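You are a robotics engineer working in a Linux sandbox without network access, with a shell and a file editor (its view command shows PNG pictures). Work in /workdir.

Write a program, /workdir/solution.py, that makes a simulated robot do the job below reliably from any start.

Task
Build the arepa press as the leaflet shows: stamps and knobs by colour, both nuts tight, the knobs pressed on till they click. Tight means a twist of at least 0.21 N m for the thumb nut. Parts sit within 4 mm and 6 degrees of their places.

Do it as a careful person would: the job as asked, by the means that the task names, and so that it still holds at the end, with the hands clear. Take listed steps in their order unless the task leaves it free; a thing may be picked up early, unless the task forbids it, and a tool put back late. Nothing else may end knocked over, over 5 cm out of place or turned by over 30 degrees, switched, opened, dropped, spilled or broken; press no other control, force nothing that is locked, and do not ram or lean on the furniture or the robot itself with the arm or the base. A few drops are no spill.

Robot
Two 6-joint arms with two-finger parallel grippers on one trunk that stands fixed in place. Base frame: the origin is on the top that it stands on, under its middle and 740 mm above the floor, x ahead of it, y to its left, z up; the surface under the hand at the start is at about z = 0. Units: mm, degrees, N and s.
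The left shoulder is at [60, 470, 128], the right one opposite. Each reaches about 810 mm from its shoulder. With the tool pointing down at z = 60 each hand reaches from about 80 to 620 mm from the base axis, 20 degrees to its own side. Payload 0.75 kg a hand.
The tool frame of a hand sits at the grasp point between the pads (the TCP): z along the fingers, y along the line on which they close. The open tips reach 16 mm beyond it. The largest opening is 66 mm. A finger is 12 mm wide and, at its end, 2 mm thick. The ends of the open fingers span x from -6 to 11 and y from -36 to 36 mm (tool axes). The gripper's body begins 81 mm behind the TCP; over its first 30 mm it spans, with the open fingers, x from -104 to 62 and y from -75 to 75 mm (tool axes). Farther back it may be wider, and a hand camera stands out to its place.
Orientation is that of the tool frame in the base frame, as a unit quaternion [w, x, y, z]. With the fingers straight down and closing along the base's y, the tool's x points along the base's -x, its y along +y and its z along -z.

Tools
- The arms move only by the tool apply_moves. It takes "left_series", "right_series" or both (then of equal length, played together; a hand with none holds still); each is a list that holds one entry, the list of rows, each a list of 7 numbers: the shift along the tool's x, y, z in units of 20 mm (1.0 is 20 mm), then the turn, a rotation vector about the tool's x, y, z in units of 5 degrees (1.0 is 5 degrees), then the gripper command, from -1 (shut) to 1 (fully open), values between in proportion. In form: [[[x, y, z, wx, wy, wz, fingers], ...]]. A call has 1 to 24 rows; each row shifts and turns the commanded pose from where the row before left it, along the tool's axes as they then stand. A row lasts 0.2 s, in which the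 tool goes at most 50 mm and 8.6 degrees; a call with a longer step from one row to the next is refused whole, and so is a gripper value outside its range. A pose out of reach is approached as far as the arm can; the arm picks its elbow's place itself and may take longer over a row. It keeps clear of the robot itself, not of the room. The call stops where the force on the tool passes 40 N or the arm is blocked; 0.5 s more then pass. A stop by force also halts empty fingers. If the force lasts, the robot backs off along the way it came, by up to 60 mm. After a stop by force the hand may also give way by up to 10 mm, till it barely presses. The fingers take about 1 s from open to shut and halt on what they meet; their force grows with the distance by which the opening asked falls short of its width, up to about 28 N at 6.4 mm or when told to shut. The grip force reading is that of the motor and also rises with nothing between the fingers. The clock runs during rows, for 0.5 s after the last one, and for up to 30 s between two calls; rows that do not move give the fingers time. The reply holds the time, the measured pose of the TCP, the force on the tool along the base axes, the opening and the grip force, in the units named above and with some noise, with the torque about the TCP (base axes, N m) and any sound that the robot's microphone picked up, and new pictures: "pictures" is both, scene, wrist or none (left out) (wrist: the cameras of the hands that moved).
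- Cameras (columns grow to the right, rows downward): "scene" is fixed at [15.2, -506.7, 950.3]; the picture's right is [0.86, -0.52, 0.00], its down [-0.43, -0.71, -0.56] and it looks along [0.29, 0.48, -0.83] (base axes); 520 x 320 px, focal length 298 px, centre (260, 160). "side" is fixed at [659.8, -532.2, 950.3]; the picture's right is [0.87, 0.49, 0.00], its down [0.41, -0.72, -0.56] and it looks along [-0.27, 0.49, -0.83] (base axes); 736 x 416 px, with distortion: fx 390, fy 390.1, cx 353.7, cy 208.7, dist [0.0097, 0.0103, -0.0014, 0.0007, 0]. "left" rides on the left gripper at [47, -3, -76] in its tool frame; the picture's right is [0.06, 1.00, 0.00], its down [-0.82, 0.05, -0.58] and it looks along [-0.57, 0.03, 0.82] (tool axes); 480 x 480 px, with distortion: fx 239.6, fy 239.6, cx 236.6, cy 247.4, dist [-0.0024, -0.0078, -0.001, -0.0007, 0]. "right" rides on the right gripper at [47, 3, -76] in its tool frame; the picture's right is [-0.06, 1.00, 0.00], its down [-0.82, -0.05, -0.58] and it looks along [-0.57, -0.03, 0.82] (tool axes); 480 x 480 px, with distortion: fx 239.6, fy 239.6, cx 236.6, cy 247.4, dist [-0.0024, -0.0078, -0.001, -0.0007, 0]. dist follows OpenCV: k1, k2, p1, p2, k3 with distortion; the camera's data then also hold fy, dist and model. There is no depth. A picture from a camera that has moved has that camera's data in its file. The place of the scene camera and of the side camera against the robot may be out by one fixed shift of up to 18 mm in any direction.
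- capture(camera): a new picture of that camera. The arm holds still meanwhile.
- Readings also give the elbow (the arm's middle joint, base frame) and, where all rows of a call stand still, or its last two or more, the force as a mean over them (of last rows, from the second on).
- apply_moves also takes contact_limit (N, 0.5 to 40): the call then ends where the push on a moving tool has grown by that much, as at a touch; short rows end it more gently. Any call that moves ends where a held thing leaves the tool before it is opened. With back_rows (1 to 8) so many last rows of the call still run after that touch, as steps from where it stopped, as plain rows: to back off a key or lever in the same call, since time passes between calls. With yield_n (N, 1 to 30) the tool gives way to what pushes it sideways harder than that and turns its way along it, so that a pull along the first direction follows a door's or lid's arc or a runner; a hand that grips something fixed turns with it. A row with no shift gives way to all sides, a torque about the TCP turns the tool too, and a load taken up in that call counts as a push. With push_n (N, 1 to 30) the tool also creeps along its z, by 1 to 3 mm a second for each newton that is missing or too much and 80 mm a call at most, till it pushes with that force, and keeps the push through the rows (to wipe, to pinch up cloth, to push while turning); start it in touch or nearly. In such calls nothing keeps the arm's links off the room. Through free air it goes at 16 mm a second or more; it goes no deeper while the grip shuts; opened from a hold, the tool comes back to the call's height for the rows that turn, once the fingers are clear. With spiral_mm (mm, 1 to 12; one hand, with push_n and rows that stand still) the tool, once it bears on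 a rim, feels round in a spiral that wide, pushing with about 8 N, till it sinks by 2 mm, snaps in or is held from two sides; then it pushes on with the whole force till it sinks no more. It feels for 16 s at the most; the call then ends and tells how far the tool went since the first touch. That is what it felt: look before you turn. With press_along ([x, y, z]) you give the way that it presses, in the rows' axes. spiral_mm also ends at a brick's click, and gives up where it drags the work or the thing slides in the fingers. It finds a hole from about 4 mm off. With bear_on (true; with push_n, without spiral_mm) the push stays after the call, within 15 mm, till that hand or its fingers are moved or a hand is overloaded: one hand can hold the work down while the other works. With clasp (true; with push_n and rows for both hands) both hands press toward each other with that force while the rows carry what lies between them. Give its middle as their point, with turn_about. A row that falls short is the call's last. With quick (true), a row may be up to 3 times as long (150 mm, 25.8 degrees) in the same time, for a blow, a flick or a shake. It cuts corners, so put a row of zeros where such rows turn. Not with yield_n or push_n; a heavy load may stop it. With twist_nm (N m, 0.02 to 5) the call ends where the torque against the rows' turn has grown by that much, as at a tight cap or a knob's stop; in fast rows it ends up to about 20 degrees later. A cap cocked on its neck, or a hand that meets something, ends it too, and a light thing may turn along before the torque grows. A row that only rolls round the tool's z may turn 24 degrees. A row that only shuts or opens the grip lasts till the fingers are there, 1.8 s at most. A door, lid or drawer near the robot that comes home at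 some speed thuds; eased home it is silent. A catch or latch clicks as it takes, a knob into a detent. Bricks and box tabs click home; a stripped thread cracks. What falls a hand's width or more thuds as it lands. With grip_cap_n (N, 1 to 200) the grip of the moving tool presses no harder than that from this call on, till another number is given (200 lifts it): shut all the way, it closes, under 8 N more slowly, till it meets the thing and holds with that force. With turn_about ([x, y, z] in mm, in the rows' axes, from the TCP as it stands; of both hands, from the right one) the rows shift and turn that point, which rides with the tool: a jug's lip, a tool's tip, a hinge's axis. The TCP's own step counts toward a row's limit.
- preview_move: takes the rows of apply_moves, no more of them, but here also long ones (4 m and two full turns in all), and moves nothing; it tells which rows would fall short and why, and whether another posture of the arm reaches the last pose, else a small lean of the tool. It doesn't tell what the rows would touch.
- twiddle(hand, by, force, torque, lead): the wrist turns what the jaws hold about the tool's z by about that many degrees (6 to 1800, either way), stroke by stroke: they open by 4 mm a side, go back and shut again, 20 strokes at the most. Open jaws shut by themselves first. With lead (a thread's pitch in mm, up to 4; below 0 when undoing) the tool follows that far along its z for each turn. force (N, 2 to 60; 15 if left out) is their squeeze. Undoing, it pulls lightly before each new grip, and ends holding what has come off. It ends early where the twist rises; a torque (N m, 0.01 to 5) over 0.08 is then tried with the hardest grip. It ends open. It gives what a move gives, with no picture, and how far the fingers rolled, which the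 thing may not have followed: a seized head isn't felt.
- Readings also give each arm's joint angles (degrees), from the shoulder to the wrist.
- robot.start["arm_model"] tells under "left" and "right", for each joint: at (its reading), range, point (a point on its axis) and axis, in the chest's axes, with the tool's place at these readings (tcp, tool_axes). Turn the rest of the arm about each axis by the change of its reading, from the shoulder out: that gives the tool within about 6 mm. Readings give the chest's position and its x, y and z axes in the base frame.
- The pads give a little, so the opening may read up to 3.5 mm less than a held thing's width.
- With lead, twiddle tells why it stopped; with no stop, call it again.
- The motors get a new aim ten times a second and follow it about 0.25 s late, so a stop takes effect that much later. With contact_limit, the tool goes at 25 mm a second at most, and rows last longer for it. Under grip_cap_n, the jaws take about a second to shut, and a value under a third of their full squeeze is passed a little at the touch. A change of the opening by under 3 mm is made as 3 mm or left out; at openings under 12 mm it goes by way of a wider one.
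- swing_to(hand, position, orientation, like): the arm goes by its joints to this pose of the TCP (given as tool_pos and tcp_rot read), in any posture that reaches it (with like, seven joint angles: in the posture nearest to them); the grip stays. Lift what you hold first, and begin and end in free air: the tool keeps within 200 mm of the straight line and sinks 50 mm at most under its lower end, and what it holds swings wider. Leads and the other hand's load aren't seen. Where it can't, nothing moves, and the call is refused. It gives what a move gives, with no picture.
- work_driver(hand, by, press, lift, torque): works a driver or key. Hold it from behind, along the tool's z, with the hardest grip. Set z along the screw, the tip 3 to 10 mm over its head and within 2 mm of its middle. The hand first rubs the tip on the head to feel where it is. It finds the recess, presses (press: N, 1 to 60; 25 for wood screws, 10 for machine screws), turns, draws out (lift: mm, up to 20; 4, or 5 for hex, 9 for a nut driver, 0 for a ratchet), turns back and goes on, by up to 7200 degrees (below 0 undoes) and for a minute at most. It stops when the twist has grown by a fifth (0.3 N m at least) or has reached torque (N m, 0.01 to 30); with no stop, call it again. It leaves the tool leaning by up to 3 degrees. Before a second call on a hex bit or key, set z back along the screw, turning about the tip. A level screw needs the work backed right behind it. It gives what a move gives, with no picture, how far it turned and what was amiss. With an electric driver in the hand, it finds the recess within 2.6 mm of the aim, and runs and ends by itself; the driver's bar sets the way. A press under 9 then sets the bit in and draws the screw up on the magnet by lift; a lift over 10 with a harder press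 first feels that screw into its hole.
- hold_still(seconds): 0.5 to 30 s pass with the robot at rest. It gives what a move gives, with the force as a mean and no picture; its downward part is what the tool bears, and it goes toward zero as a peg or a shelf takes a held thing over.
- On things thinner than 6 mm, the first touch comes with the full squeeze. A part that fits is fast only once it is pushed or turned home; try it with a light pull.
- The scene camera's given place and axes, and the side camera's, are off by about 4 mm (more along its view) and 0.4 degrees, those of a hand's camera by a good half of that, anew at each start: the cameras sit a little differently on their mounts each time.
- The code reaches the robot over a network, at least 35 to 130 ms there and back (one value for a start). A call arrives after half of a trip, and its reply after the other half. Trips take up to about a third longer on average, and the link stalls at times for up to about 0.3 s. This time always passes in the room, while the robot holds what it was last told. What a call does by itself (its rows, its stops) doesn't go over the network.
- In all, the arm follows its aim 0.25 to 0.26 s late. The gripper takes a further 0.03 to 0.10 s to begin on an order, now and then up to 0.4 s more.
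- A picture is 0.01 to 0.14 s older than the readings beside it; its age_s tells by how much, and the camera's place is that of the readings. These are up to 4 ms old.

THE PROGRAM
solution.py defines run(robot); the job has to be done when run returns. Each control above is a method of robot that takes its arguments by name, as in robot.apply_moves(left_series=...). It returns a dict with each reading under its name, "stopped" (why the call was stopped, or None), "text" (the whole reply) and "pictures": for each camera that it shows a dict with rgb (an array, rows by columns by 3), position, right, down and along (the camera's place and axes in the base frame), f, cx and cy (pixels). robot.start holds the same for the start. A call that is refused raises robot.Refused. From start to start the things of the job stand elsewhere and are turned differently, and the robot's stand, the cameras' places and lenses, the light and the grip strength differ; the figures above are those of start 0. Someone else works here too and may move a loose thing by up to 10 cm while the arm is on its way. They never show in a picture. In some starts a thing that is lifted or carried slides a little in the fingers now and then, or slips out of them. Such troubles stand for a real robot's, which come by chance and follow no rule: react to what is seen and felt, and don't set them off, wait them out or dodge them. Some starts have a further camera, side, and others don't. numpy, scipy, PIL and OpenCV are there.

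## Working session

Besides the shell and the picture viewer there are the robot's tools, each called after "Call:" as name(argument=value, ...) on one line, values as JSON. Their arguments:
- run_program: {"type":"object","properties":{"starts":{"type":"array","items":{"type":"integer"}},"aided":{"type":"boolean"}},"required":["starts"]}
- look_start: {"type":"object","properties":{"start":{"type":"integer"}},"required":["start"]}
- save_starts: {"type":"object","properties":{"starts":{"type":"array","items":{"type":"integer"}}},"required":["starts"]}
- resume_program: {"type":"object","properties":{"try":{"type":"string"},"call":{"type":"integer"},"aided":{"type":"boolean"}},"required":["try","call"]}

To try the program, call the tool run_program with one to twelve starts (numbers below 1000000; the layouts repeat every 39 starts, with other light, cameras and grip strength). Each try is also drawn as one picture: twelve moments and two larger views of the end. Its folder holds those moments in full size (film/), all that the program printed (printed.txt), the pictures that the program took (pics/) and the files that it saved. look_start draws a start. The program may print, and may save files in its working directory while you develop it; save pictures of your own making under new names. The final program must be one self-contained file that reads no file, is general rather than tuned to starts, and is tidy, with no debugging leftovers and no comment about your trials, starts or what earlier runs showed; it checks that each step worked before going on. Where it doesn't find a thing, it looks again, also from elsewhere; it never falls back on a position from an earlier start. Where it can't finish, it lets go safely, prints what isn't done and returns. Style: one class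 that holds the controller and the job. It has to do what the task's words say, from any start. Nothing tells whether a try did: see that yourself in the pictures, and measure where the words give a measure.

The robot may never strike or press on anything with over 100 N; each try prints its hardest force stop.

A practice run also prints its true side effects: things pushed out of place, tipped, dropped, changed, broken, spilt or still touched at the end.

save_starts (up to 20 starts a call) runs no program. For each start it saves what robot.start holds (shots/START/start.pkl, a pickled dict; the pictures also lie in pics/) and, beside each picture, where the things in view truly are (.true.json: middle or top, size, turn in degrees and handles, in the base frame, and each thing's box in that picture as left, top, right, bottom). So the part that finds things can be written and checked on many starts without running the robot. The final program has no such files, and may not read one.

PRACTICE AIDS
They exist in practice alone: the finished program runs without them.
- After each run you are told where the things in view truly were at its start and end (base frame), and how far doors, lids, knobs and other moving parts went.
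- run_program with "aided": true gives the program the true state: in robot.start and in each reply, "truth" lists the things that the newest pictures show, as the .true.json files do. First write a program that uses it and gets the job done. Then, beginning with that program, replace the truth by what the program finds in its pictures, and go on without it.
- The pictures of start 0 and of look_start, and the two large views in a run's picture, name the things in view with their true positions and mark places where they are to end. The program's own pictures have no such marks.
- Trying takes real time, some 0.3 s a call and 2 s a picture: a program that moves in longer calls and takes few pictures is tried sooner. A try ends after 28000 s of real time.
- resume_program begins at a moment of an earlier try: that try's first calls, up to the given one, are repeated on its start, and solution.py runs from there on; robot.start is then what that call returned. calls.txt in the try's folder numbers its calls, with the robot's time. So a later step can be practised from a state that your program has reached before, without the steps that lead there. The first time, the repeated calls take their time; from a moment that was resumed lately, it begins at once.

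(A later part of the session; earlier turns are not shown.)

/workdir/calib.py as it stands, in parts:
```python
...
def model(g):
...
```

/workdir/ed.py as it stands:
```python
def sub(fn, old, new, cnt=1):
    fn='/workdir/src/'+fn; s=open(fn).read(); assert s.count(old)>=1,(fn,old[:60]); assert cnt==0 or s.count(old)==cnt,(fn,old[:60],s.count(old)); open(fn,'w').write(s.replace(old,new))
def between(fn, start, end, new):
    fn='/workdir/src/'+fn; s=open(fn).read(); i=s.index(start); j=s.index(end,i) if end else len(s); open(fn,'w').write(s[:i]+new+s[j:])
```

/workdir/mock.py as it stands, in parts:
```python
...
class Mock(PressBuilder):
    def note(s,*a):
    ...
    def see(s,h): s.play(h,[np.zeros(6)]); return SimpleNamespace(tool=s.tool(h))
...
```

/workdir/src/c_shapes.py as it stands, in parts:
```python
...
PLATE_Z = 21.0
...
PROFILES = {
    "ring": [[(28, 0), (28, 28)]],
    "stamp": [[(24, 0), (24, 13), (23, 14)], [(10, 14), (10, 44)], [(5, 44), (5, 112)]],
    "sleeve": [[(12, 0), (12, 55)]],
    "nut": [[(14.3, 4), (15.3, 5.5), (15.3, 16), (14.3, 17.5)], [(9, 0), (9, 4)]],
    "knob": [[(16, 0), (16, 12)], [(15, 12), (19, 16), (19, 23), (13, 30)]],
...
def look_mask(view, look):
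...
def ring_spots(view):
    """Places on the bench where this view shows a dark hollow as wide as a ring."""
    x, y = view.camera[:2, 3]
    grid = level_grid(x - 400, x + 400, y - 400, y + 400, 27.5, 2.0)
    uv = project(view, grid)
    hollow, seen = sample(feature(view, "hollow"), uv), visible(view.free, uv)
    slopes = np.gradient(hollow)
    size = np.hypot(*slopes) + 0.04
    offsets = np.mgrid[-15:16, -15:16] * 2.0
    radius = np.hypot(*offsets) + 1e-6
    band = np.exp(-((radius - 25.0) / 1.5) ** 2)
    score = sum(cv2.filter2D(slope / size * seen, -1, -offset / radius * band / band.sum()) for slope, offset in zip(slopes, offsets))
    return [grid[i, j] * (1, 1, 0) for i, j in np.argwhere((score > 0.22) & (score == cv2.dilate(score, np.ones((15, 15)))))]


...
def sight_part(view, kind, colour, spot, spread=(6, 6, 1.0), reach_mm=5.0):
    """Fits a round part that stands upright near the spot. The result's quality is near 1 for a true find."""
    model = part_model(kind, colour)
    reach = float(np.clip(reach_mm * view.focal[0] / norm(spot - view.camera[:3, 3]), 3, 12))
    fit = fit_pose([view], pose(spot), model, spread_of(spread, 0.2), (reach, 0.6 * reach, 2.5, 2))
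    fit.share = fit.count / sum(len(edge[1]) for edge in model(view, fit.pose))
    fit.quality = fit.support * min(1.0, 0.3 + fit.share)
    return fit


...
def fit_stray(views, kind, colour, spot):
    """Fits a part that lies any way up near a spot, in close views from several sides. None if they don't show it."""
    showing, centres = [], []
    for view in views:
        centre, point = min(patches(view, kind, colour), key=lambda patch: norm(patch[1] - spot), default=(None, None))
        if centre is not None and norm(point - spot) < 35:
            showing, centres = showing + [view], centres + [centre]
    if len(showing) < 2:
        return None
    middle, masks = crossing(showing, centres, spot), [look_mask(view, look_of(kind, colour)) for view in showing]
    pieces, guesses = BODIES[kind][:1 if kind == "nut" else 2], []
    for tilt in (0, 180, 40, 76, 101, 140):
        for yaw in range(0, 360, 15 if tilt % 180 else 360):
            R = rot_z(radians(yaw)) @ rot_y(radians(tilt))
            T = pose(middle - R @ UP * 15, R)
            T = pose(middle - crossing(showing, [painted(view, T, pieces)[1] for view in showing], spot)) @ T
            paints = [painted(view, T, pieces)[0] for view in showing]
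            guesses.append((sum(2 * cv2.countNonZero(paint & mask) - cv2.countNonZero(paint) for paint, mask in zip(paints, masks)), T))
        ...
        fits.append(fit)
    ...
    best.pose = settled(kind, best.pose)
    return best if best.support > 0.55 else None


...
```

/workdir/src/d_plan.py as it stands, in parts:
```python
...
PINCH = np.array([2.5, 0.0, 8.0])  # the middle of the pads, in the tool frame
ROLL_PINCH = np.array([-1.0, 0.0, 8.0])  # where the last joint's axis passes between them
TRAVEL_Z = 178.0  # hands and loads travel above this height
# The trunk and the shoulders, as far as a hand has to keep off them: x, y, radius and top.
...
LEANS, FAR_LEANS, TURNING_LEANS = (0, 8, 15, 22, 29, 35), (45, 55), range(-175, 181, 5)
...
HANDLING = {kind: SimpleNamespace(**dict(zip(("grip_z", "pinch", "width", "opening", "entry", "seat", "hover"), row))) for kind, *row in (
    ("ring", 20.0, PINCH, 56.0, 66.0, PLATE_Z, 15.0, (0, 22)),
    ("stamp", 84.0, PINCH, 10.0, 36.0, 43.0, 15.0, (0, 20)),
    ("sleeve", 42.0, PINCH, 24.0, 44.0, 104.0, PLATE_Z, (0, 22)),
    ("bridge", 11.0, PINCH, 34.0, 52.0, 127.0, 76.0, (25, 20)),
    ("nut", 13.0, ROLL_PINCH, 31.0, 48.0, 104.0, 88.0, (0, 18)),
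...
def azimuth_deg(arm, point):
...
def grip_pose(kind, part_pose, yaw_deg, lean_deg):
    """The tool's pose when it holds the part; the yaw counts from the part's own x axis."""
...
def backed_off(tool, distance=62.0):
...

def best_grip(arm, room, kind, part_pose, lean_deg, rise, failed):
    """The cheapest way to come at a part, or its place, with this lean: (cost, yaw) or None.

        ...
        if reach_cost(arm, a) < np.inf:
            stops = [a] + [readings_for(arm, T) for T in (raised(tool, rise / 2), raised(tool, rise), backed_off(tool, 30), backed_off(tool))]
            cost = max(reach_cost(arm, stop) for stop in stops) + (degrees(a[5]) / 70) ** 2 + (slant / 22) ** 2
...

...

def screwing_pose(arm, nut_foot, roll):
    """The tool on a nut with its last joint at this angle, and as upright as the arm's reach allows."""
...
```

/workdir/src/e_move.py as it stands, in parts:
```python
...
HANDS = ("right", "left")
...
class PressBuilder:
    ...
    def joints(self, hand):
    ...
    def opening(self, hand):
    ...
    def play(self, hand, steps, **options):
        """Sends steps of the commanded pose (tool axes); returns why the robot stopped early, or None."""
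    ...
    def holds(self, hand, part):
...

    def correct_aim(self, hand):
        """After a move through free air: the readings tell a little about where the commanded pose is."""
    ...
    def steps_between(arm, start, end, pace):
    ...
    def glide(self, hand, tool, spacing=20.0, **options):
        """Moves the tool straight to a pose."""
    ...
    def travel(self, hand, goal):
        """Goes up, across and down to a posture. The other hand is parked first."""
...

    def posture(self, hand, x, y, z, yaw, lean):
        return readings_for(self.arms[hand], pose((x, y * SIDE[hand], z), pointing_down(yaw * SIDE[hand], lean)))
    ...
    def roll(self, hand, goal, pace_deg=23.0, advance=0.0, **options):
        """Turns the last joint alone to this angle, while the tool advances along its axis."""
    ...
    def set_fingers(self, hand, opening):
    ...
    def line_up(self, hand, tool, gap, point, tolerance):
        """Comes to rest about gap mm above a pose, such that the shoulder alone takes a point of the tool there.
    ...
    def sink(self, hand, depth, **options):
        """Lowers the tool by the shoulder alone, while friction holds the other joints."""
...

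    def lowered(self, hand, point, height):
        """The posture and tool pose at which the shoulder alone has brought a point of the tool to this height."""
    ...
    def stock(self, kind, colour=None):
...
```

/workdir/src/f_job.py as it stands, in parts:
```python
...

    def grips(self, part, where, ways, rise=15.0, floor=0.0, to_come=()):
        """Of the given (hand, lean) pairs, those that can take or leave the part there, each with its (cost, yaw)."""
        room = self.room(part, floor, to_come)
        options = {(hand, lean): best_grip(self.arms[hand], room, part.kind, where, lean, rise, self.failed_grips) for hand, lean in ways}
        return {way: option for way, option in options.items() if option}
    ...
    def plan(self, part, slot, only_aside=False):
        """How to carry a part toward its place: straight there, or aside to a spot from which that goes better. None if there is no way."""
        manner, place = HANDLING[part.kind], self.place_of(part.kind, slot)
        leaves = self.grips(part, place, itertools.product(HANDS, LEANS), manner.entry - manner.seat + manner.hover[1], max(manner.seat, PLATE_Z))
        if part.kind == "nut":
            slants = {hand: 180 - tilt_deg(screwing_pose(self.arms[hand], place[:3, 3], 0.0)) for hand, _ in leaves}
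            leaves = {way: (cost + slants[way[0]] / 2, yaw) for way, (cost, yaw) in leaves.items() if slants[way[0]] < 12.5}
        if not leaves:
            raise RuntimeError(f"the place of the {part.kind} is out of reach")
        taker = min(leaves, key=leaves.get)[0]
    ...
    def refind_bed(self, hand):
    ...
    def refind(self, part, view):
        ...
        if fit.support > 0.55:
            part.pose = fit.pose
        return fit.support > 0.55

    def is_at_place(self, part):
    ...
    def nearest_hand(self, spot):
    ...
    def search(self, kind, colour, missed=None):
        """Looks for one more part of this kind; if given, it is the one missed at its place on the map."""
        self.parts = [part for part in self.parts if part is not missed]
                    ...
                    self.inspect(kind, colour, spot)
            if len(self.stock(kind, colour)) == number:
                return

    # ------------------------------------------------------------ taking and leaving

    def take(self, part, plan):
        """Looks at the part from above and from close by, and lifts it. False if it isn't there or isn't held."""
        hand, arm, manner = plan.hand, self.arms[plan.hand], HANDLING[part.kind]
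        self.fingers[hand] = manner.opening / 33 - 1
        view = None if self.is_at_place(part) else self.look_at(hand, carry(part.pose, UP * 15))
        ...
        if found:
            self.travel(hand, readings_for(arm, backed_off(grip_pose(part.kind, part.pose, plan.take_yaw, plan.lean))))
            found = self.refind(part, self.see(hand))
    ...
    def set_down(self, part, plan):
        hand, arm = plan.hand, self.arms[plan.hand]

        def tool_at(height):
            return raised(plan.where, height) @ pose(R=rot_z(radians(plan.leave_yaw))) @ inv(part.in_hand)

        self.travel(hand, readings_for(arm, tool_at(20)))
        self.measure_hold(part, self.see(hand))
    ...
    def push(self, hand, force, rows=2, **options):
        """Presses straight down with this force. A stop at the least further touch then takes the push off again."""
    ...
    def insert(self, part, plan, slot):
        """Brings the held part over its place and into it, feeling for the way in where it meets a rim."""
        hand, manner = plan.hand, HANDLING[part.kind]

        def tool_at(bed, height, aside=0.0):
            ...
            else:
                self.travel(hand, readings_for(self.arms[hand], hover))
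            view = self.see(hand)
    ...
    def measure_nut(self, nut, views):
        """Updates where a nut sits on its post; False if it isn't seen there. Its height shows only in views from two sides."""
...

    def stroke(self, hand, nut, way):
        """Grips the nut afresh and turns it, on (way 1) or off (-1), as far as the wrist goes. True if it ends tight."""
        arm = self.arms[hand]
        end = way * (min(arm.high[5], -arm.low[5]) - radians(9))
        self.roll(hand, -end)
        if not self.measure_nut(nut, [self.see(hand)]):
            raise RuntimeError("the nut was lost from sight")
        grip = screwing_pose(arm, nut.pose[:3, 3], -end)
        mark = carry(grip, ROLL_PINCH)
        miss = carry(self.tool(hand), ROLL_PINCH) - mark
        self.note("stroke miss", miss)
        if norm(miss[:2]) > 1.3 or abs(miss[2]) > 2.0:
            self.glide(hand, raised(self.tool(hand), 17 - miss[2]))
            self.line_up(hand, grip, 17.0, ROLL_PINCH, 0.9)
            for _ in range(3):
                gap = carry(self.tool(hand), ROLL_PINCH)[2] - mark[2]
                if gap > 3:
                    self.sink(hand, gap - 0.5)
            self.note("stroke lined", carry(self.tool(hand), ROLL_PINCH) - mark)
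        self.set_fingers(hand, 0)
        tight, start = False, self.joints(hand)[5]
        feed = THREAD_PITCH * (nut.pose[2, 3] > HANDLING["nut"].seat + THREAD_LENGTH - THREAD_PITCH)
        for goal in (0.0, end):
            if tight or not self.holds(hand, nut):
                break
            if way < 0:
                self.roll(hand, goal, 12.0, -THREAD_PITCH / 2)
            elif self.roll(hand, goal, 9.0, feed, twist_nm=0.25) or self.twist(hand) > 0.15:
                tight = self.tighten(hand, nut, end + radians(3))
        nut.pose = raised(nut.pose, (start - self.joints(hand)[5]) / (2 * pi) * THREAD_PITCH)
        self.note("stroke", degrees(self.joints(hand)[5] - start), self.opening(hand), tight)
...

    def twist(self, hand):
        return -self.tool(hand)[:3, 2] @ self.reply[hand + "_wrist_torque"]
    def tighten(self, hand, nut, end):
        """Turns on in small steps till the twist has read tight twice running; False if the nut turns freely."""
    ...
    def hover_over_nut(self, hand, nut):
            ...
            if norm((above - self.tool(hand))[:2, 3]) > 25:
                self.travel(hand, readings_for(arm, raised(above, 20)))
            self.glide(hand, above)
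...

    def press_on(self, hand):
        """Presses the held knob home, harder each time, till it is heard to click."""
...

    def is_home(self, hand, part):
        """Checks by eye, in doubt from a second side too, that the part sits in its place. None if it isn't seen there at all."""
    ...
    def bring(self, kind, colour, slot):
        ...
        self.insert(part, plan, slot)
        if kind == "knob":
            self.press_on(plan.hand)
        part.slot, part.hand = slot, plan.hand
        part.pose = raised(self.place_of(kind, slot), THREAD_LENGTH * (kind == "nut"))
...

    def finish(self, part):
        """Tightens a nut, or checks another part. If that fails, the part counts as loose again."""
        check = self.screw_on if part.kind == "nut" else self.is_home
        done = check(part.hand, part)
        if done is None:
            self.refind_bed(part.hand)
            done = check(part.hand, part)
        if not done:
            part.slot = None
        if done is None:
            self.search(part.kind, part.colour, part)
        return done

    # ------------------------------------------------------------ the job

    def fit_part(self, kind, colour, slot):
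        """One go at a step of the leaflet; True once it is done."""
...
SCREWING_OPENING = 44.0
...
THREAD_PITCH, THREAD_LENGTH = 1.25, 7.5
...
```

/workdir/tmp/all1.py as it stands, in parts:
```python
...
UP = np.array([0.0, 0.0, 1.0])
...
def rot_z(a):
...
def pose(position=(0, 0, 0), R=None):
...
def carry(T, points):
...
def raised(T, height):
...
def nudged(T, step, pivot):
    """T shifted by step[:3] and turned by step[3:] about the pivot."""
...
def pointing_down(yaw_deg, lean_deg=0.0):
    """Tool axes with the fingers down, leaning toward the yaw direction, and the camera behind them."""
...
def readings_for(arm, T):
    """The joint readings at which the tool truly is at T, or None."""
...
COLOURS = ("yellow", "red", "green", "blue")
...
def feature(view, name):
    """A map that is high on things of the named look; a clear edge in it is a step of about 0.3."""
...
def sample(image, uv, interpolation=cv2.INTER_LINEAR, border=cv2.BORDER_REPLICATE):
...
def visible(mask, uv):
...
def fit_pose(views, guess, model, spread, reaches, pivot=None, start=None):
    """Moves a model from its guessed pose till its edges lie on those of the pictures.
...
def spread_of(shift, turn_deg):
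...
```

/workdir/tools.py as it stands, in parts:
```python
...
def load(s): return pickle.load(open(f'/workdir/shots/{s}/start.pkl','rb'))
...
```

View /workdir/tmp/a.png

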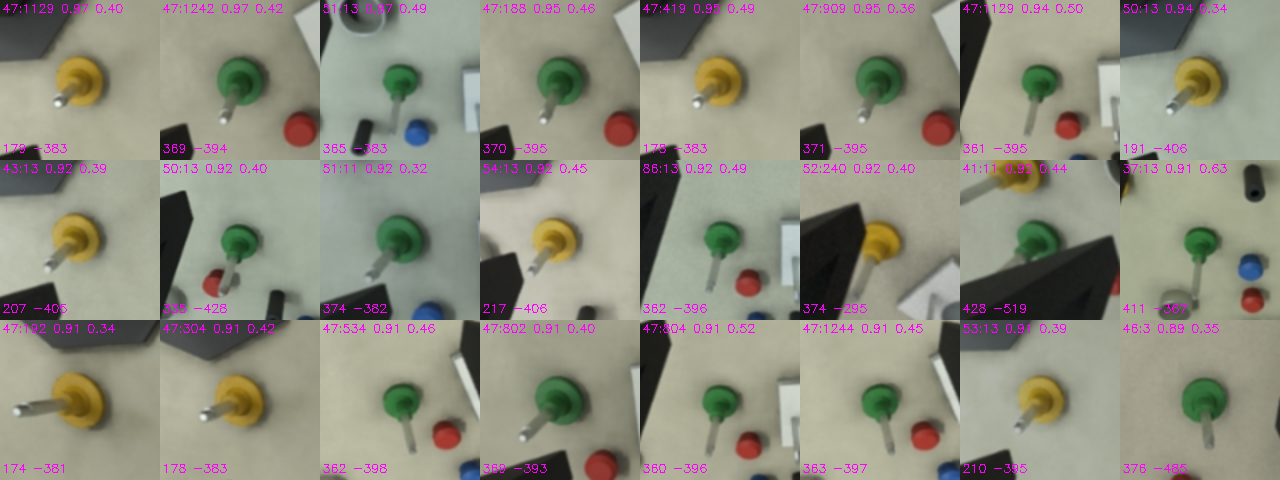

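```bash
cd /workdir && cat > k1.py <<'E'
import pickle,glob,re,sys,numpy as np
for d in sorted(glob.glob(f'runs/{sys.argv[1]}_start*')):
    try: st,L=pickle.load(open(d+'/log.pkl','rb'))
    except: continue
    N=open(d+'/notes.txt').read().split('\n'); out=[]; cur=None
    for l in N:
        w=l.replace('[',' ').replace(']',' ').split()
        if 'PLAN' in l: cur=(w[-4][0]+w[-3]) if w[2]=='knob' else None
        if cur and ' sunk ' in l: out.append(f'| {cur} z{float(w[4]):.0f}')
        if cur and ' pressed ' in l:
            n=int(w[0]); i=[k for k in(n-1,n-2) if 'push_n' in L[k][1]][0]; h='left' if 'left_series' in L[i][1] else 'right'
            dp=np.array(L[i][2][h+'_tool_pos'])-L[i-1][2][h+'_tool_pos']; F=L[i][2][h+'_contact_force']
            out.append(f'{L[i][1]["push_n"]}:({np.hypot(*dp[:2]):.0f},{dp[2]:.1f}){"*" if "snap" in str(L[i][2].get("heard")) else ""}')
    if out: print(d[-2:],*out)
E
python k1.py '02[0-3]'; grep -A25 -i "true\|truly" runs/022_start46/*.txt | grep -i "knob" | head -12
```

```text
38 | l20 z116 18:(4,-0.1) 25:(2,-1.9)* | r20 z118 18:(4,-0.8)* | r10 z117 18:(3,-1.0)* | r0 z118 18:(2,-1.1)*
39 | l10 z116 18:(3,-1.8)* | l10 z118 18:(3,-3.6)* | l28 z125 18:(2,0.3) 25:(2,-2.1)* | r10 z118 18:(2,-1.4)*
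40 | l20 z116 18:(3,-0.4) 25:(1,-2.5)* | r28 z118 18:(3,-0.4) 25:(2,-2.3)* | r20 z118 18:(4,0.1) 25:(1,-2.3)* | r10 z118 18:(2,-1.2)*
42 | l20 z118 18:(2,-2.6) 25:(1,-2.0)* | r0 z117 18:(2,-5.1)* | r0 z120 18:(3,-1.4)* | r0 z118 18:(2,-1.8)*
46 | l10 z117 18:(3,-0.5) 25:(0,-1.3)* | r28 z119 18:(4,-2.6)* | l35 z116 18:(5,-1.3) 25:(4,-2.0) 30:(4,-1.8) 30:(3,-1.0)
48 | l20 z116 18:(4,-0.3) 25:(1,-1.7)* | r10 z117 18:(2,-0.3) | r0 z117 18:(2,-1.4)* | r0 z118 18:(2,-0.4)*
50 | l29 z117 18:(4,-0.4) 25:(1,-1.5)* | r22 z117 18:(3,-0.2) 25:(1,-1.5)* | r8 z119 18:(2,-3.5)* | r0 z118 18:(2,-1.1)*
51 | l29 z117 18:(4,-1.5)* | r8 z117 18:(3,-0.6) 25:(1,-1.4)* | r0 z117 18:(1,-1.7)* | r0 z118 18:(2,-1.1)*
52 | l15 z117 18:(2,-1.9)* | r22 z120 18:(4,-1.6)* | r8 z117 18:(3,-0.6) 25:(1,-1.5)* | r15 z117 18:(3,-1.6)*
53 | l8 z117 18:(3,-0.5) 25:(1,-1.2)* | r22 z118 18:(4,-1.6)* | r8 z117 18:(3,-1.3)* | r0 z118 18:(2,-1.2)*
55 | l22 z117 18:(3,-1.2) 25:(1,-1.4)* | r8 z117 18:(1,-1.7)* | r0 z117 18:(3,-1.5)* | r0 z118 18:(0,-1.6)*
76 | l8 z117 18:(2,-0.7) 25:(1,-1.3)* | r29 z117 18:(4,-0.5) 25:(1,-1.2)* | r15 z117 18:(3,-2.3)* | r8 z117 18:(2,-1.1)*
80 | l22 z127 | r15 z118 18:(3,-1.4)* | r0 z117 18:(2,-1.1)* | r0 z118 18:(2,-1.5)*
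81 | l22 z117 18:(4,-2.2)* | r0 z118 18:(2,-0.5) 25:(0,-1.4)* | r0 z118 18:(2,-2.2)* | r0 z118 18:(2,-1.8)*
86 | l29 z119 18:(4,-3.4) 25:(2,-1.8) 30:(3,-1.2) 30:(3,-4.9)* | r8 z117 18:(3,-0.4) 25:(0,-1.2)* | r0 z118 18:(2,-1.1)* | r0 z118 18:(2,-1.7)*
runs/022_start46/notes.txt:   566 PLAN knob yellow -108.0 [573.5 276.2   0. ] 0 left 10 0.4 True
runs/022_start46/notes.txt-   581 inspect knob yellow [593.6 360.6  18. ] 3 170 1.0 [593.8 360.    0. ] 0.0
runs/022_start46/notes.txt:   581 PLAN knob yellow -108.0 [593.8 360.    0. ] 0 left 10 0.4 True
runs/022_start46/notes.txt:   606 PLAN knob red -36.0 [ 502.4 -508.9    0. ] 0 right 28 3.2 True
runs/022_start46/notes.txt:   632 PLAN knob green 36.0 [523.3  40.5   0. ] 0 left 35 7.3 True
runs/022_start46/notes.txt-   661 TROUBLE the knob would not click
runs/022_start46/notes.txt:   667 PLAN knob green 36.0 [524.1  34.   -2.3] 0 left 35 7.5 True
runs/022_start46/notes.txt-   677 inspect knob green [523.3  46.2  18. ] 3 168 0.99 [523.4  45.7   0. ] 0.0
runs/022_start46/notes.txt:   677 PLAN knob green 36.0 [523.4  45.7   0. ] 0 left 35 7.1 True
```

```bash
cd /workdir && cat h2.py; grep -h inspect runs/02[0-3]_start*/notes.txt | awk 'NF>13' | sed 's/\[[^]]*\]//g' | awk '{print $3,$7,$8}' | sort -k2 -n | head -24 | tr '\n' ';'; grep inspect runs/022_start47/notes.txt | head -8 | sed 's/  */ /g'
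```

```text
"all inspections of the given runs, refitted"
from dv import *
import re
ims=[]; want=sys.argv[2].split(',') if len(sys.argv)>2 else None
for d in sorted(glob.glob(f'runs/{sys.argv[1]}_*')):
    run=d[5:]; M=load_views(run)
    for l in open(d+'/notes.txt'):
        m=re.match(r'\s*(\d+) inspect (\w+) (\w+) \[(.*?)\] (\d)(.*)',l)
        if not m or (want and m[2] not in want): continue
        n,kind,col,spot,c=int(m[1]),m[2],None if m[3]=='None' else m[3],np.array(m[4].split(),float),int(m[5])
        if c==0: continue
        ns=[k for k in M if k<=n][-c:]; b=SimpleNamespace(parts=M[ns[-1]].parts,bed=M[ns[-1]].bed,leaflet=None)
        V=[PressBuilder.unmapped(b,view_from(M[k])) for k in ns]
        tr=[(t['tilt'],t['centre']) for t in M[ns[0]].truth if kind in t['name'] and (col or '') in t['name'] and norm((t['centre']-spot)[:2])<60]
        t0=time.time(); f=fit_stray(V,kind,col,spot)
        old=m[6].split(); print(run[-2:],n,kind,col,spot[:2].round(),'old',old[1:2],old[-1:],'new',(f.count,round(f.support,2),round(tilt_deg(f.pose))) if f else None,[t[0] for t in tr],round(time.time()-t0,1))
stamp 0.51 101.0;stamp 0.53 101.0;stamp 0.54 101.0;ring 0.55 80.46;ring 0.55 90.0;stamp 0.55 101.0;stamp 0.55 101.0;stamp 0.55 101.0;ring 0.56 90.0;stamp 0.56 101.0;stamp 0.56 101.0;stamp 0.57 101.0;stamp 0.57 101.0;stamp 0.58 101.0;stamp 0.59 101.0;stamp 0.6 101.0;sleeve 0.64 90.0;stamp 0.64 101.0;nut 0.67 180.0;nut 0.67 180.0;nut 0.67 180.0;nut 0.67 180.0;stamp 0.67 101.0;nut 0.68 180.0; 213 inspect ring None [ 269.8 -142.9 42. ] 3
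 220 inspect ring None [ 289.9 -164.1 42. ] 3
 227 inspect ring None [ 383.6 -315.9 42. ] 3
 234 inspect ring None [ 686.3 -283.1 42. ] 3
 269 inspect ring None [372.8 22.4 42. ] 3
 277 inspect ring None [ 394.7 -239.4 42. ] 3
 284 inspect ring None [290.4 -69.5 42. ] 3
 291 inspect ring None [ 436.6 -111.6 42. ] 3
```

```bash
cd /workdir && timeout 500 python h2.py 022 ring | grep -v "new None \[\]" | cut -c1-150 | head -12
```

```text
47 220 ring None [ 290. -164.] old [] [] new (16, np.float64(0.64), 90) [] 0.2
47 269 ring None [373.  22.] old [] [] new None [0] 0.1
47 291 ring None [ 437. -112.] old [] [] new None [0] 0.0
47 384 ring None [362.  14.] old [] [] new None [0] 0.0
47 407 ring None [ 355. -192.] old [] [] new None [0] 0.0
47 497 ring None [363.   6.] old [] [] new None [0] 0.0
47 514 ring None [390.  -7.] old [] [] new None [0] 0.0
47 613 ring None [373.  22.] old [] [] new None [0] 0.1
47 692 ring None [ 358. -195.] old [] [] new None [0] 0.0
47 727 ring None [363.  14.] old [] [] new None [0] 0.0
47 750 ring None [ 436. -112.] old ['0.55'] ['80.46'] new (47, np.float64(0.55), 80) [0] 0.3
47 774 ring None [381.  13.] old [] [] new None [0] 0.1
```

```bash
cd /workdir && cat tmp/dropexp.py; cat > tmp/e1.py <<'E'
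import sys; sys.path.insert(0,'/workdir')
from ed import *
# --- rings
sub('c_shapes.py','''    hollow, seen = sample(feature(view, "hollow"), uv), visible(view.free, uv)
''','''    coloured = cv2.dilate(np.max([look_mask(view, colour) for colour in COLOURS], axis=0), np.ones((5, 5)))
    hollow, seen = sample(feature(view, "hollow"), uv), visible(view.free & (1 - coloured), uv)
''')
sub('c_shapes.py','''    fit.share = fit.count / sum(len(edge[1]) for edge in model(view, fit.pose))
    fit.quality = fit.support * min(1.0, 0.3 + fit.share)
''','''    if kind == "ring" and 0.3 < fit.support < 0.8:  # its inner wall may mirror something bright
        fit.support = max(fit.support, fit_pose([view], fit.pose, ring_edges, spread_of(1, 0.2), (2.5, 2, 1.5)).support)
    share_in_view = fit.count / sum(len(edge[1]) for edge in model(view, fit.pose))
    fit.quality = fit.support * min(1.0, 0.3 + share_in_view)
''')
# --- reach
between('d_plan.py','def best_grip(','    ahead =','''def best_grip(arm, room, kind, part_pose, lean_deg, lift, failed):
    """The cheapest way to come at a part, or its place, with this lean: (cost, yaw) or None.

    The tool must also reach the pose shifted by lift. Grips like the failed ones (tool poses) cost more."""
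''')
sub('d_plan.py','(raised(tool, rise / 2), raised(tool, rise), backed_off(tool, 30), backed_off(tool))','(pose(lift / 2) @ tool, pose(lift) @ tool, backed_off(tool, 30), backed_off(tool))')
between('d_plan.py','def screwing_pose(',None,'''def within_reach(arm, tool, point, least_bend_deg=14):
    """The pose, leant outward about a point of the tool by as little as leaves the elbow this much bent."""
    pivot = carry(tool, point)
    axis = rot_z(radians(azimuth_deg(arm, pivot))) @ (0, -1, 0)
    for lean in range(46):
        leant = nudged(tool, np.r_[0, 0, 0, axis * radians(lean)], pivot)
        a = readings_for(arm, leant)
        if a is not None and a[2] > radians(least_bend_deg):
            break
    return leant


def upright_pose(arm, target, point, roll=0.0):
    """The tool with a point of it at the target and its last joint at this angle, as upright as the arm's reach allows."""
    tool = within_reach(arm, pose(target, pointing_down(azimuth_deg(arm, target))) @ pose(-point), point, 24)
    a = readings_for(arm, tool)
    return tool if a is None else tool @ pose(point, rot_z(roll - a[5])) @ pose(-point)


def screwing_pose(arm, nut_foot, roll):
    return upright_pose(arm, nut_foot + UP * (HANDLING["nut"].grip_z + 1), ROLL_PINCH, roll)
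''')
sub('d_plan.py','TRAVEL_Z = 178.0','FINGERTIPS = np.array([2.5, 0.0, 17.0])\nTRAVEL_Z = 178.0')
sub('f_job.py','def grips(self, part, where, ways, rise=15.0,','def grips(self, part, where, ways, lift=15 * UP,')
sub('f_job.py','part.kind, where, lean, rise, self.failed_grips)','part.kind, where, lean, lift, self.failed_grips)')
sub('f_job.py','''        leaves = self.grips(part, place, itertools.product(HANDS, LEANS), manner.entry - manner.seat + manner.hover[1], max(manner.seat, PLATE_Z))
''','''        lift = self.bed[:3, :3] @ (0, manner.hover[0], manner.entry - manner.seat + manner.hover[1])
        leaves = self.grips(part, place, itertools.product(HANDS, LEANS), lift, max(manner.seat, PLATE_Z))
''')
sub('f_job.py','''            leaves = {way: (cost + slants[way[0]] / 2, yaw) for way, (cost, yaw) in leaves.items() if slants[way[0]] < 12.5}
''','''            leaves = {way: (cost + slants[way[0]] / 2, yaw) for way, (cost, yaw) in leaves.items()
                      if slants[way[0]] <= max(12.5, min(slants.values()))}
''')
sub('e_move.py','''    def posture(self, hand, x''','''    def travel_near(self, hand, tool):
        """Travels to a pose over the work, leant a little if it is just out of reach."""
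        self.travel(hand, readings_for(self.arms[hand], within_reach(self.arms[hand], tool, PINCH)))

    def posture(self, hand, x''')
sub('f_job.py','self.travel(hand, readings_for(arm, backed_off(grip_pose(part.kind, part.pose, plan.take_yaw, plan.lean))))','self.travel_near(hand, backed_off(grip_pose(part.kind, part.pose, plan.take_yaw, plan.lean)))')
sub('f_job.py','hand, arm, manner = plan.hand, self.arms[plan.hand], HANDLING[part.kind]\n        self.fingers','hand, manner = plan.hand, HANDLING[part.kind]\n        self.fingers')
sub('f_job.py','        hand, arm = plan.hand, self.arms[plan.hand]\n\n        def tool_at(height)','        hand = plan.hand\n\n        def tool_at(height)')
sub('f_job.py','self.travel(hand, readings_for(arm, tool_at(20)))','self.travel_near(hand, tool_at(20))')
sub('f_job.py','self.travel(hand, readings_for(self.arms[hand], hover))','self.travel_near(hand, hover)')
sub('f_job.py','self.travel(hand, readings_for(arm, raised(above, 20)))','self.travel_near(hand, raised(above, 20))')
# --- strokes
sub('e_move.py','''    def correct_aim(self''','''    def relax(self, hand):
        """Brings the commanded pose to where the arm is, so that it neither presses nor creeps."""
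        steps = self.steps_between(self.arms[hand], self.aim[hand], self.joints(hand), 10.0)
        self.aim[hand], self.lag[hand] = self.joints(hand), np.zeros(6)
        self.play(hand, steps)

    def correct_aim(self''')
between('f_job.py','    def stroke(self','    def twist(self','''    def stroke(self, hand, nut, way):
        """From above, grips the nut, turns it on (way 1) or off (-1) as far as the wrist goes, and rises. True if it ends tight."""
        arm = self.arms[hand]
        end = way * (min(arm.high[5], -arm.low[5]) - radians(9))
        self.roll(hand, -end)
        if not self.measure_nut(nut, [self.see(hand)]):
            raise RuntimeError("the nut was lost from sight")
        self.come_down(hand, screwing_pose(arm, nut.pose[:3, 3], -end), ROLL_PINCH)
        starting = nut.pose[2, 3] > HANDLING["nut"].seat + THREAD_LENGTH - THREAD_PITCH
        if not starting:
            self.relax(hand)
        self.set_fingers(hand, 0)
        tight, start = False, self.joints(hand)[5]
        for goal in (0.0, end):
            if tight or not self.holds(hand, nut):
                break
            if way < 0:
                self.roll(hand, goal, 12.0, -THREAD_PITCH / 2)
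            elif self.roll(hand, goal, 9.0, THREAD_PITCH / 2, twist_nm=0.25) or self.twist(hand) > 0.15:
                tight = self.tighten(hand, nut, end + radians(3))
        nut.pose = raised(nut.pose, (start - self.joints(hand)[5]) / (2 * pi) * THREAD_PITCH)
        self.note("stroke", degrees(self.joints(hand)[5] - start), self.opening(hand), tight, carry(self.tool(hand), FINGERTIPS)[2])
        if not self.holds(hand, nut):
            self.glide(hand, backed_off(self.tool(hand), 20))
        self.set_fingers(hand, SCREWING_OPENING)
        self.glide(hand, backed_off(self.tool(hand), 20))
        self.note("risen", carry(self.tool(hand), FINGERTIPS)[2])
        return tight

''')
sub('e_move.py','''    def lowered(self''','''    def come_down(self, hand, tool, point):
        """Lines up over a pose and sinks onto it, so that this point of the tool comes as near to its mark as it can."""
        self.line_up(hand, tool, 17.0, point, 0.9)
        for _ in range(3):
            gap = carry(self.tool(hand), point)[2] - carry(tool, point)[2]
            if gap > 3:
                self.sink(hand, gap - 0.5)
        self.note("came down", carry(self.tool(hand), point) - carry(tool, point))

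    def lowered(self''')
# --- knobs
between('f_job.py','    def press_on(self','    def is_home(self','''    def press_on(self, knob):
        """Presses a knob that sits on its stem home with the shut fingers, harder each time, till it is heard to click."""
        top = carry(knob.pose, UP * (PROFILES["knob"][-1][-1][1] + 3))
        hand = self.nearest_hand(top)
        self.fingers[hand], tool = -1.0, upright_pose(self.arms[hand], top, FINGERTIPS)
        self.travel_near(hand, backed_off(tool, 25))
        self.come_down(hand, tool, FINGERTIPS)
        for force in (20, 26, 30, 30):
            if not self.snapped:
                self.push(hand, force, 8)
                self.note("pressed", carry(self.tool(hand), FINGERTIPS) - top, self.reply[hand + "_contact_force"])
        self.glide(hand, backed_off(self.tool(hand), 30))
        self.set_fingers(hand, 66)
        if not self.snapped:
            raise RuntimeError("the knob would not click")

''')
sub('f_job.py','''        if kind == "knob":
            self.press_on(plan.hand)
''','')
between('f_job.py','    def finish(self','    # ------------------------------------------------------------ the job','''    def finish(self, part):
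        """Checks a part that has been left in its place, and makes a nut or a knob fast. One that isn't home counts as loose again."""
        check = self.screw_on if part.kind == "nut" else self.is_home
        done = check(part.hand, part)
        if done is None:
            self.refind_bed(part.hand)
            done = check(part.hand, part)
        if done is None and not self.search(part.kind, part.colour, part):
            self.parts.append(part)
        if done is False:
            part.slot = None
        if done and part.kind == "knob" and not self.snapped:
            self.press_on(part)
        return done

''')
sub('f_job.py','"""Looks for one more part of this kind; if given, it is the one missed at its place on the map."""','"""Looks for one more part of this kind, in place of the one missed on the map, if any. True if it is found."""')
sub('f_job.py','''            if len(self.stock(kind, colour)) == number:
                return
''','''            if len(self.stock(kind, colour)) == number:
                return True
        return False
''')
sub('f_job.py','''        part.pose = fit.pose
        return False if fit.support > 0.4 else None
''','''        if fit.support <= 0.4:
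            return None
        part.pose = fit.pose
        return False
''')
sub('c_shapes.py','return best if best.support > 0.55 else None','return best if best.support > 0.58 and best.count > 40 else None')
E
python tmp/e1.py && ./mk && python mock.py 10 7
```

```text
def AFTER(b):
    import random
    global STEP
    rnd=random.Random(int(b.bed[0,3]*10))
    K=lambda k:[p for p in b.parts if p.kind==k]
    todo=K('stamp')[:2]+K('sleeve')+K('nut')+K('knob')[1:]+K('ring')[:1]+K('bridge')
    for k,part in enumerate(todo):
      STEP=100+k; kind,col=part.kind,part.colour
      if not any(p is part for p in b.parts): continue
      try:
        takes=b.grips(part,part.pose,itertools.product(HANDS,LEANS+FAR_LEANS))
        if not takes: b.note('RESULT no take',part.kind); continue
        hand,lean=min(takes,key=takes.get); plan=SimpleNamespace(hand=hand,lean=lean,take_yaw=takes[hand,lean][1])
        b.note('FIRST',part.kind,part.colour,part.pose[:3,3],hand,lean)
        if not b.take(part,plan): b.note('RESULT first take failed',kind); continue
        b.glide(hand,raised(b.tool(hand),70))
        if kind=='nut':
            T=b.tool(hand); goal=readings_for(b.arms[hand],nudged(T,np.r_[0,0,0,T[:3,1]*radians(rnd.choice([35,50]))],T[:3,3]))
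            if reach_cost(b.arms[hand],goal)<np.inf: b.drive(hand,[goal])
        part.pose=b.tool(hand)@part.in_hand; b.note('RELEASE',part.pose[:3,3])
        b.held=None; b.lost=part; b.set_fingers(hand,66)
      except RuntimeError as e: b.note('TROUBLE',e)
      old=[p for p in b.parts if p is not part]; t0=b.reply['time_s']; story=[]
      for r in range(6):
        try:
            b.free_hand()
            if b.lost: p,b.lost=b.lost,None; b.search(kind,col,p)
            new=[p for p in b.stock(kind,col) if not any(p is o for o in old)]
            if not new: story.append('notfound'); break
            p=new[0]; story.append(round(tilt_deg(p.pose)))
            if not has_fallen(p):
                v=b.look_at(b.nearest_hand(p.pose[:3,3]),p.pose[:3,3])
                if v and not b.refind(p,v): story.append('unseen'); b.search(kind,col,p); continue
                break
            plan=b.plan_turning(p,b.nearest_hand(p.pose[:3,3]))
            if not plan: story.append('noplan'); break
            b.note('PLAN',p.pose[:3,3],plan.hand,plan.lean,plan.take_yaw,plan.cost,plan.where[:3,3],tilt_deg(plan.where))
            if b.take(p,plan): b.set_down(p,plan)
            else: story.append('missed')
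        except RuntimeError as e: b.note('TROUBLE',e); story.append('trouble')
      tr=[(t['tilt'],t['centre']) for t in b.robot.truth if kind in t['name'] and (col or '') in t['name'] and (not new or norm(t['centre'][:2]-new[0].pose[:2,3])<40)]
      b.note('RESULT',kind,col,story,tr,round(b.reply['time_s']-t0))
    b.park(b.busy_hand)

10 (17): rinl15:4.7 gap (0, 15, ['bring', 'insert', 'glide', 'drive'], array([453., 109.,  19.]), -424) rinl22:2.4 gap (0, 34, ['bring', 'insert', 'glide', 'drive'], array([486.,  22.,  21.]), -420) rinr8:0.8 gap (0, 55, ['bring', 'insert', 'glide', 'drive'], array([445., -41.,  18.]), -424) rinr0:1.3 gap (0, 75, ['bring', 'insert', 'glide', 'drive'], array([ 440., -116.,   18.]), -424) star22:13.7R stal15:1.0 stal22:3.8 star15:1.5 stal8:5.2R star15:0.9 slel8:0.4 sler8:0.4 brir29:12.1 nutl8:0.3 nutr0:0.0 knol15:1.8 knor29:5.4 knol0:6.1R knor22:2.1 knor15:0.9 | calls 398 sim 748 cpu 58

7 (17): rinl0:0.9 gap (0, 14, ['bring', 'insert', 'glide', 'drive'], array([425.,  95.,  18.]), -424) rinl15:0.9 gap (0, 33, ['bring', 'insert', 'glide', 'drive'], array([431.,  19.,  19.]), -424) rinr8:0.3 gap (0, 54, ['bring', 'insert', 'glide', 'drive'], array([391., -42.,  18.]), -424) rinr0:1.2 gap (0, 72, ['bring', 'insert', 'glide', 'drive'], array([ 391., -118.,   18.]), -424) star35:13.5 gap (0, 88, 'load') stal15:1.8 star8:0.4 stal0:4.0R star0:0.0 slel0:0.2 sler15:2.1 brir22:4.3 nutl35:8.0 nutr15:0.9 knol8:0.4 knor22:2.9 knol35:7.2 knor0:0.2 | calls 334 sim 627 cpu 41
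```

```bash
cd /workdir && python - <<'E'
from ed import *
sub('f_job.py','elif self.roll(hand, goal, 9.0, THREAD_PITCH / 2, twist_nm','elif self.roll(hand, goal, 9.0, THREAD_PITCH * (1 if starting else 0.5), twist_nm')
E
./mk
```

```text
(no output)
```

Call:
run_program(starts=[54,88,57,58], aided=true)

```text
start 54: the program ran to its end; ended at 1626 s after 750 calls; force stops 1, the hardest at 40 N; side effects: none; picture: runs/024_start54/film.png
truly, at the start (base frame, mm): arepa press bed middle [423.0, -145.0, 52.0], turned -90.0 degrees; mould ring middle [410.0, -580.0, 14.0], turned 172.0 degrees; yellow dough stamp middle [221.0, -415.0, 56.0], turned 0.0 degrees; mould ring middle [263.0, 314.0, 14.0], turned -76.0 degrees; red dough stamp middle [358.0, 94.0, 56.0], turned 60.0 degrees; mould ring middle [229.0, -524.0, 14.0], turned -87.0 degrees; green dough stamp middle [447.0, -488.0, 56.0], turned -110.0 degrees; mould ring middle [263.0, 78.0, 14.0], turned 146.0 degrees; blue dough stamp middle [362.0, 257.0, 56.0], turned 61.0 degrees; guide bridge middle [214.0, -167.0, 14.0], turned 124.0 degrees; spacer sleeve middle [586.0, 135.0, 28.0], turned 18.0 degrees; spacer sleeve middle [323.0, -398.0, 28.0], turned -51.0 degrees; yellow palm knob middle [482.0, 100.0, 15.0], turned 129.0 degrees; red palm knob middle [673.0, -424.0, 15.0], turned -34.0 degrees; green palm knob middle [662.0, 133.0, 15.0], turned -58.0 degrees; blue palm knob middle [521.0, -347.0, 15.0], turned -151.0 degrees
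truly, at the end (base frame, mm): arepa press bed middle [423.0, -145.0, 52.0], turned -90.0 degrees; mould ring middle [426.0, -253.0, 29.0], turned -108.0 degrees; yellow dough stamp middle [425.0, -38.0, 71.0], turned -172.0 degrees; mould ring middle [425.0, -37.0, 29.0], turned -105.0 degrees; red dough stamp middle [425.0, -109.0, 71.0], turned 42.0 degrees; mould ring middle [425.0, -181.0, 29.0], turned 135.0 degrees; green dough stamp middle [426.0, -181.0, 71.0], turned -68.0 degrees; mould ring middle [425.0, -109.0, 29.0], turned 122.0 degrees; blue dough stamp middle [426.0, -254.0, 71.0], turned -15.0 degrees; guide bridge middle [425.0, -146.0, 82.0], turned 90.0 degrees; spacer sleeve middle [425.0, 16.0, 48.0], turned 0.0 degrees; spacer sleeve middle [426.0, -307.0, 48.0], turned 2.0 degrees; yellow palm knob middle [425.0, -38.0, 130.0], turned 117.0 degrees; red palm knob middle [425.0, -109.0, 130.0], turned -35.0 degrees; green palm knob middle [426.0, -181.0, 130.0], turned -133.0 degrees; blue palm knob middle [426.0, -254.0, 130.0], turned -122.0 degrees
all steps done

start 88: the program ran to its end; ended at 1747 s after 779 calls; force stops 1, the hardest at 40 N; side effects: none; picture: runs/024_start88/film.png
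truly, at the start (base frame, mm): arepa press bed middle [463.0, -33.0, 52.0], turned -91.0 degrees; mould ring middle [592.0, -302.0, 14.0], turned -23.0 degrees; yellow dough stamp middle [170.0, -360.0, 56.0], turned -160.0 degrees; mould ring middle [268.0, 237.0, 14.0], turned -41.0 degrees; red dough stamp middle [284.0, 348.0, 56.0], turned -117.0 degrees; mould ring middle [552.0, -457.0, 14.0], turned -87.0 degrees; green dough stamp middle [324.0, -339.0, 56.0], turned -144.0 degrees; mould ring middle [485.0, 413.0, 14.0], turned -171.0 degrees; blue dough stamp middle [378.0, 237.0, 56.0], turned -59.0 degrees; guide bridge middle [255.0, -7.0, 14.0], turned -54.0 degrees; spacer sleeve middle [527.0, 228.0, 28.0], turned -13.0 degrees; spacer sleeve middle [255.0, -301.0, 28.0], turned -171.0 degrees; yellow palm knob middle [448.0, 345.0, 15.0], turned -2.0 degrees; red palm knob middle [352.0, -267.0, 15.0], turned -168.0 degrees; green palm knob middle [553.0, 319.0, 15.0], turned -153.0 degrees; blue palm knob middle [438.0, -278.0, 15.0], turned -28.0 degrees
truly, at the end (base frame, mm): arepa press bed middle [463.0, -33.0, 52.0], turned -91.0 degrees; mould ring middle [464.0, -70.0, 29.0], turned 10.0 degrees; yellow dough stamp middle [467.0, 74.0, 71.0], turned 60.0 degrees; mould ring middle [465.0, 2.0, 29.0], turned -38.0 degrees; red dough stamp middle [465.0, 3.0, 71.0], turned -134.0 degrees; mould ring middle [462.0, -141.0, 29.0], turned -34.0 degrees; green dough stamp middle [464.0, -69.0, 71.0], turned -125.0 degrees; mould ring middle [466.0, 74.0, 29.0], turned -144.0 degrees; blue dough stamp middle [463.0, -141.0, 71.0], turned -101.0 degrees; guide bridge middle [465.0, -33.0, 82.0], turned -91.0 degrees; spacer sleeve middle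 [468.0, 129.0, 48.0], turned -37.0 degrees; spacer sleeve middle [462.0, -195.0, 48.0], turned -155.0 degrees; yellow palm knob middle [467.0, 74.0, 130.0], turned -29.0 degrees; red palm knob middle [465.0, 3.0, 130.0], turned -161.0 degrees; green palm knob middle [464.0, -69.0, 130.0], turned 122.0 degrees; blue palm knob middle [463.0, -141.0, 130.0], turned -31.0 degrees
Trouble: the right hand met something while it was lined up
all steps done

start 57: the program ran to its end; ended at 1589 s after 751 calls; force stops 0; side effects: none; picture: runs/024_start57/film.png
truly, at the start (base frame, mm): arepa press bed middle [415.0, -134.0, 52.0], turned -89.0 degrees; mould ring middle [260.0, -324.0, 14.0], turned -3.0 degrees; yellow dough stamp middle [325.0, -417.0, 56.0], turned 140.0 degrees; mould ring middle [320.0, 118.0, 14.0], turned -114.0 degrees; red dough stamp middle [224.0, 227.0, 56.0], turned -166.0 degrees; mould ring middle [168.0, -351.0, 14.0], turned 176.0 degrees; green dough stamp middle [358.0, -529.0, 56.0], turned 153.0 degrees; mould ring middle [490.0, 214.0, 14.0], turned 171.0 degrees; blue dough stamp middle [422.0, 355.0, 56.0], turned -136.0 degrees; guide bridge middle [183.0, -57.0, 6.0], turned -95.0 degrees; spacer sleeve middle [557.0, 82.0, 28.0], turned -12.0 degrees; spacer sleeve middle [504.0, -343.0, 28.0], turned -12.0 degrees; yellow palm knob middle [608.0, 141.0, 15.0], turned -115.0 degrees; red palm knob middle [454.0, -414.0, 15.0], turned -132.0 degrees; green palm knob middle [399.0, 150.0, 15.0], turned -106.0 degrees; blue palm knob middle [545.0, -411.0, 15.0], turned -93.0 degrees
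truly, at the end (base frame, mm): arepa press bed middle [415.0, -134.0, 52.0], turned -89.0 degrees; mould ring middle [418.0, -171.0, 29.0], turned 18.0 degrees; yellow dough stamp middle [416.0, -25.0, 71.0], turned -177.0 degrees; mould ring middle [417.0, -99.0, 29.0], turned -134.0 degrees; red dough stamp middle [417.0, -98.0, 71.0], turned 168.0 degrees; mould ring middle [419.0, -242.0, 29.0], turned -78.0 degrees; green dough stamp middle [417.0, -170.0, 71.0], turned -155.0 degrees; mould ring middle [416.0, -26.0, 29.0], turned 124.0 degrees; blue dough stamp middle [419.0, -242.0, 71.0], turned 142.0 degrees; guide bridge middle [417.0, -133.0, 82.0], turned -89.0 degrees; spacer sleeve middle [414.0, 28.0, 48.0], turned -26.0 degrees; spacer sleeve middle [419.0, -296.0, 48.0], turned 45.0 degrees; yellow palm knob middle [416.0, -25.0, 130.0], turned -136.0 degrees; red palm knob middle [417.0, -98.0, 130.0], turned -93.0 degrees; green palm knob middle [417.0, -170.0, 130.0], turned -156.0 degrees; blue palm knob middle [419.0, -242.0, 130.0], turned -54.0 degrees
all steps done

start 58: the program ran to its end; ended at 1429 s after 665 calls; force stops 0; side effects: none; picture: runs/024_start58/film.png
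truly, at the start (base frame, mm): arepa press bed middle [404.0, -80.0, 52.0], turned -93.0 degrees; mould ring middle [339.0, -362.0, 14.0], turned 123.0 degrees; yellow dough stamp middle [336.0, -463.0, 56.0], turned 11.0 degrees; mould ring middle [240.0, 297.0, 14.0], turned 8.0 degrees; red dough stamp middle [479.0, 189.0, 56.0], turned -151.0 degrees; mould ring middle [160.0, -328.0, 14.0], turned -121.0 degrees; green dough stamp middle [436.0, -456.0, 56.0], turned 34.0 degrees; mould ring middle [381.0, 164.0, 14.0], turned -97.0 degrees; blue dough stamp middle [390.0, 306.0, 56.0], turned -79.0 degrees; guide bridge middle [135.0, 13.0, 6.0], turned -91.0 degrees; spacer sleeve middle [261.0, 224.0, 28.0], turned 113.0 degrees; spacer sleeve middle [568.0, -244.0, 28.0], turned -178.0 degrees; yellow palm knob middle [562.0, 316.0, 15.0], turned -88.0 degrees; red palm knob middle [548.0, -419.0, 15.0], turned -143.0 degrees; green palm knob middle [628.0, 146.0, 15.0], turned -79.0 degrees; blue palm knob middle [517.0, -284.0, 15.0], turned 98.0 degrees
truly, at the end (base frame, mm): arepa press bed middle [405.0, -80.0, 52.0], turned -93.0 degrees; mould ring middle [400.0, -189.0, 29.0], turned 140.0 degrees; yellow dough stamp middle [414.0, 28.0, 71.0], turned 66.0 degrees; mould ring middle [414.0, 28.0, 29.0], turned 0.0 degrees; red dough stamp middle [409.0, -45.0, 71.0], turned 172.0 degrees; mould ring middle [405.0, -117.0, 29.0], turned 93.0 degrees; green dough stamp middle [404.0, -116.0, 71.0], turned 79.0 degrees; mould ring middle [409.0, -45.0, 29.0], turned -110.0 degrees; blue dough stamp middle [400.0, -188.0, 71.0], turned -156.0 degrees; guide bridge middle [407.0, -80.0, 82.0], turned -93.0 degrees; spacer sleeve middle [417.0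, 81.0, 48.0], turned 97.0 degrees; spacer sleeve middle [397.0, -241.0, 48.0], turned -154.0 degrees; yellow palm knob middle [414.0, 28.0, 130.0], turned -123.0 degrees; red palm knob middle [409.0, -45.0, 130.0], turned -96.0 degrees; green palm knob middle [404.0, -116.0, 130.0], turned -147.0 degrees; blue palm knob middle [400.0, -188.0, 130.0], turned 116.0 degrees
all steps done
```

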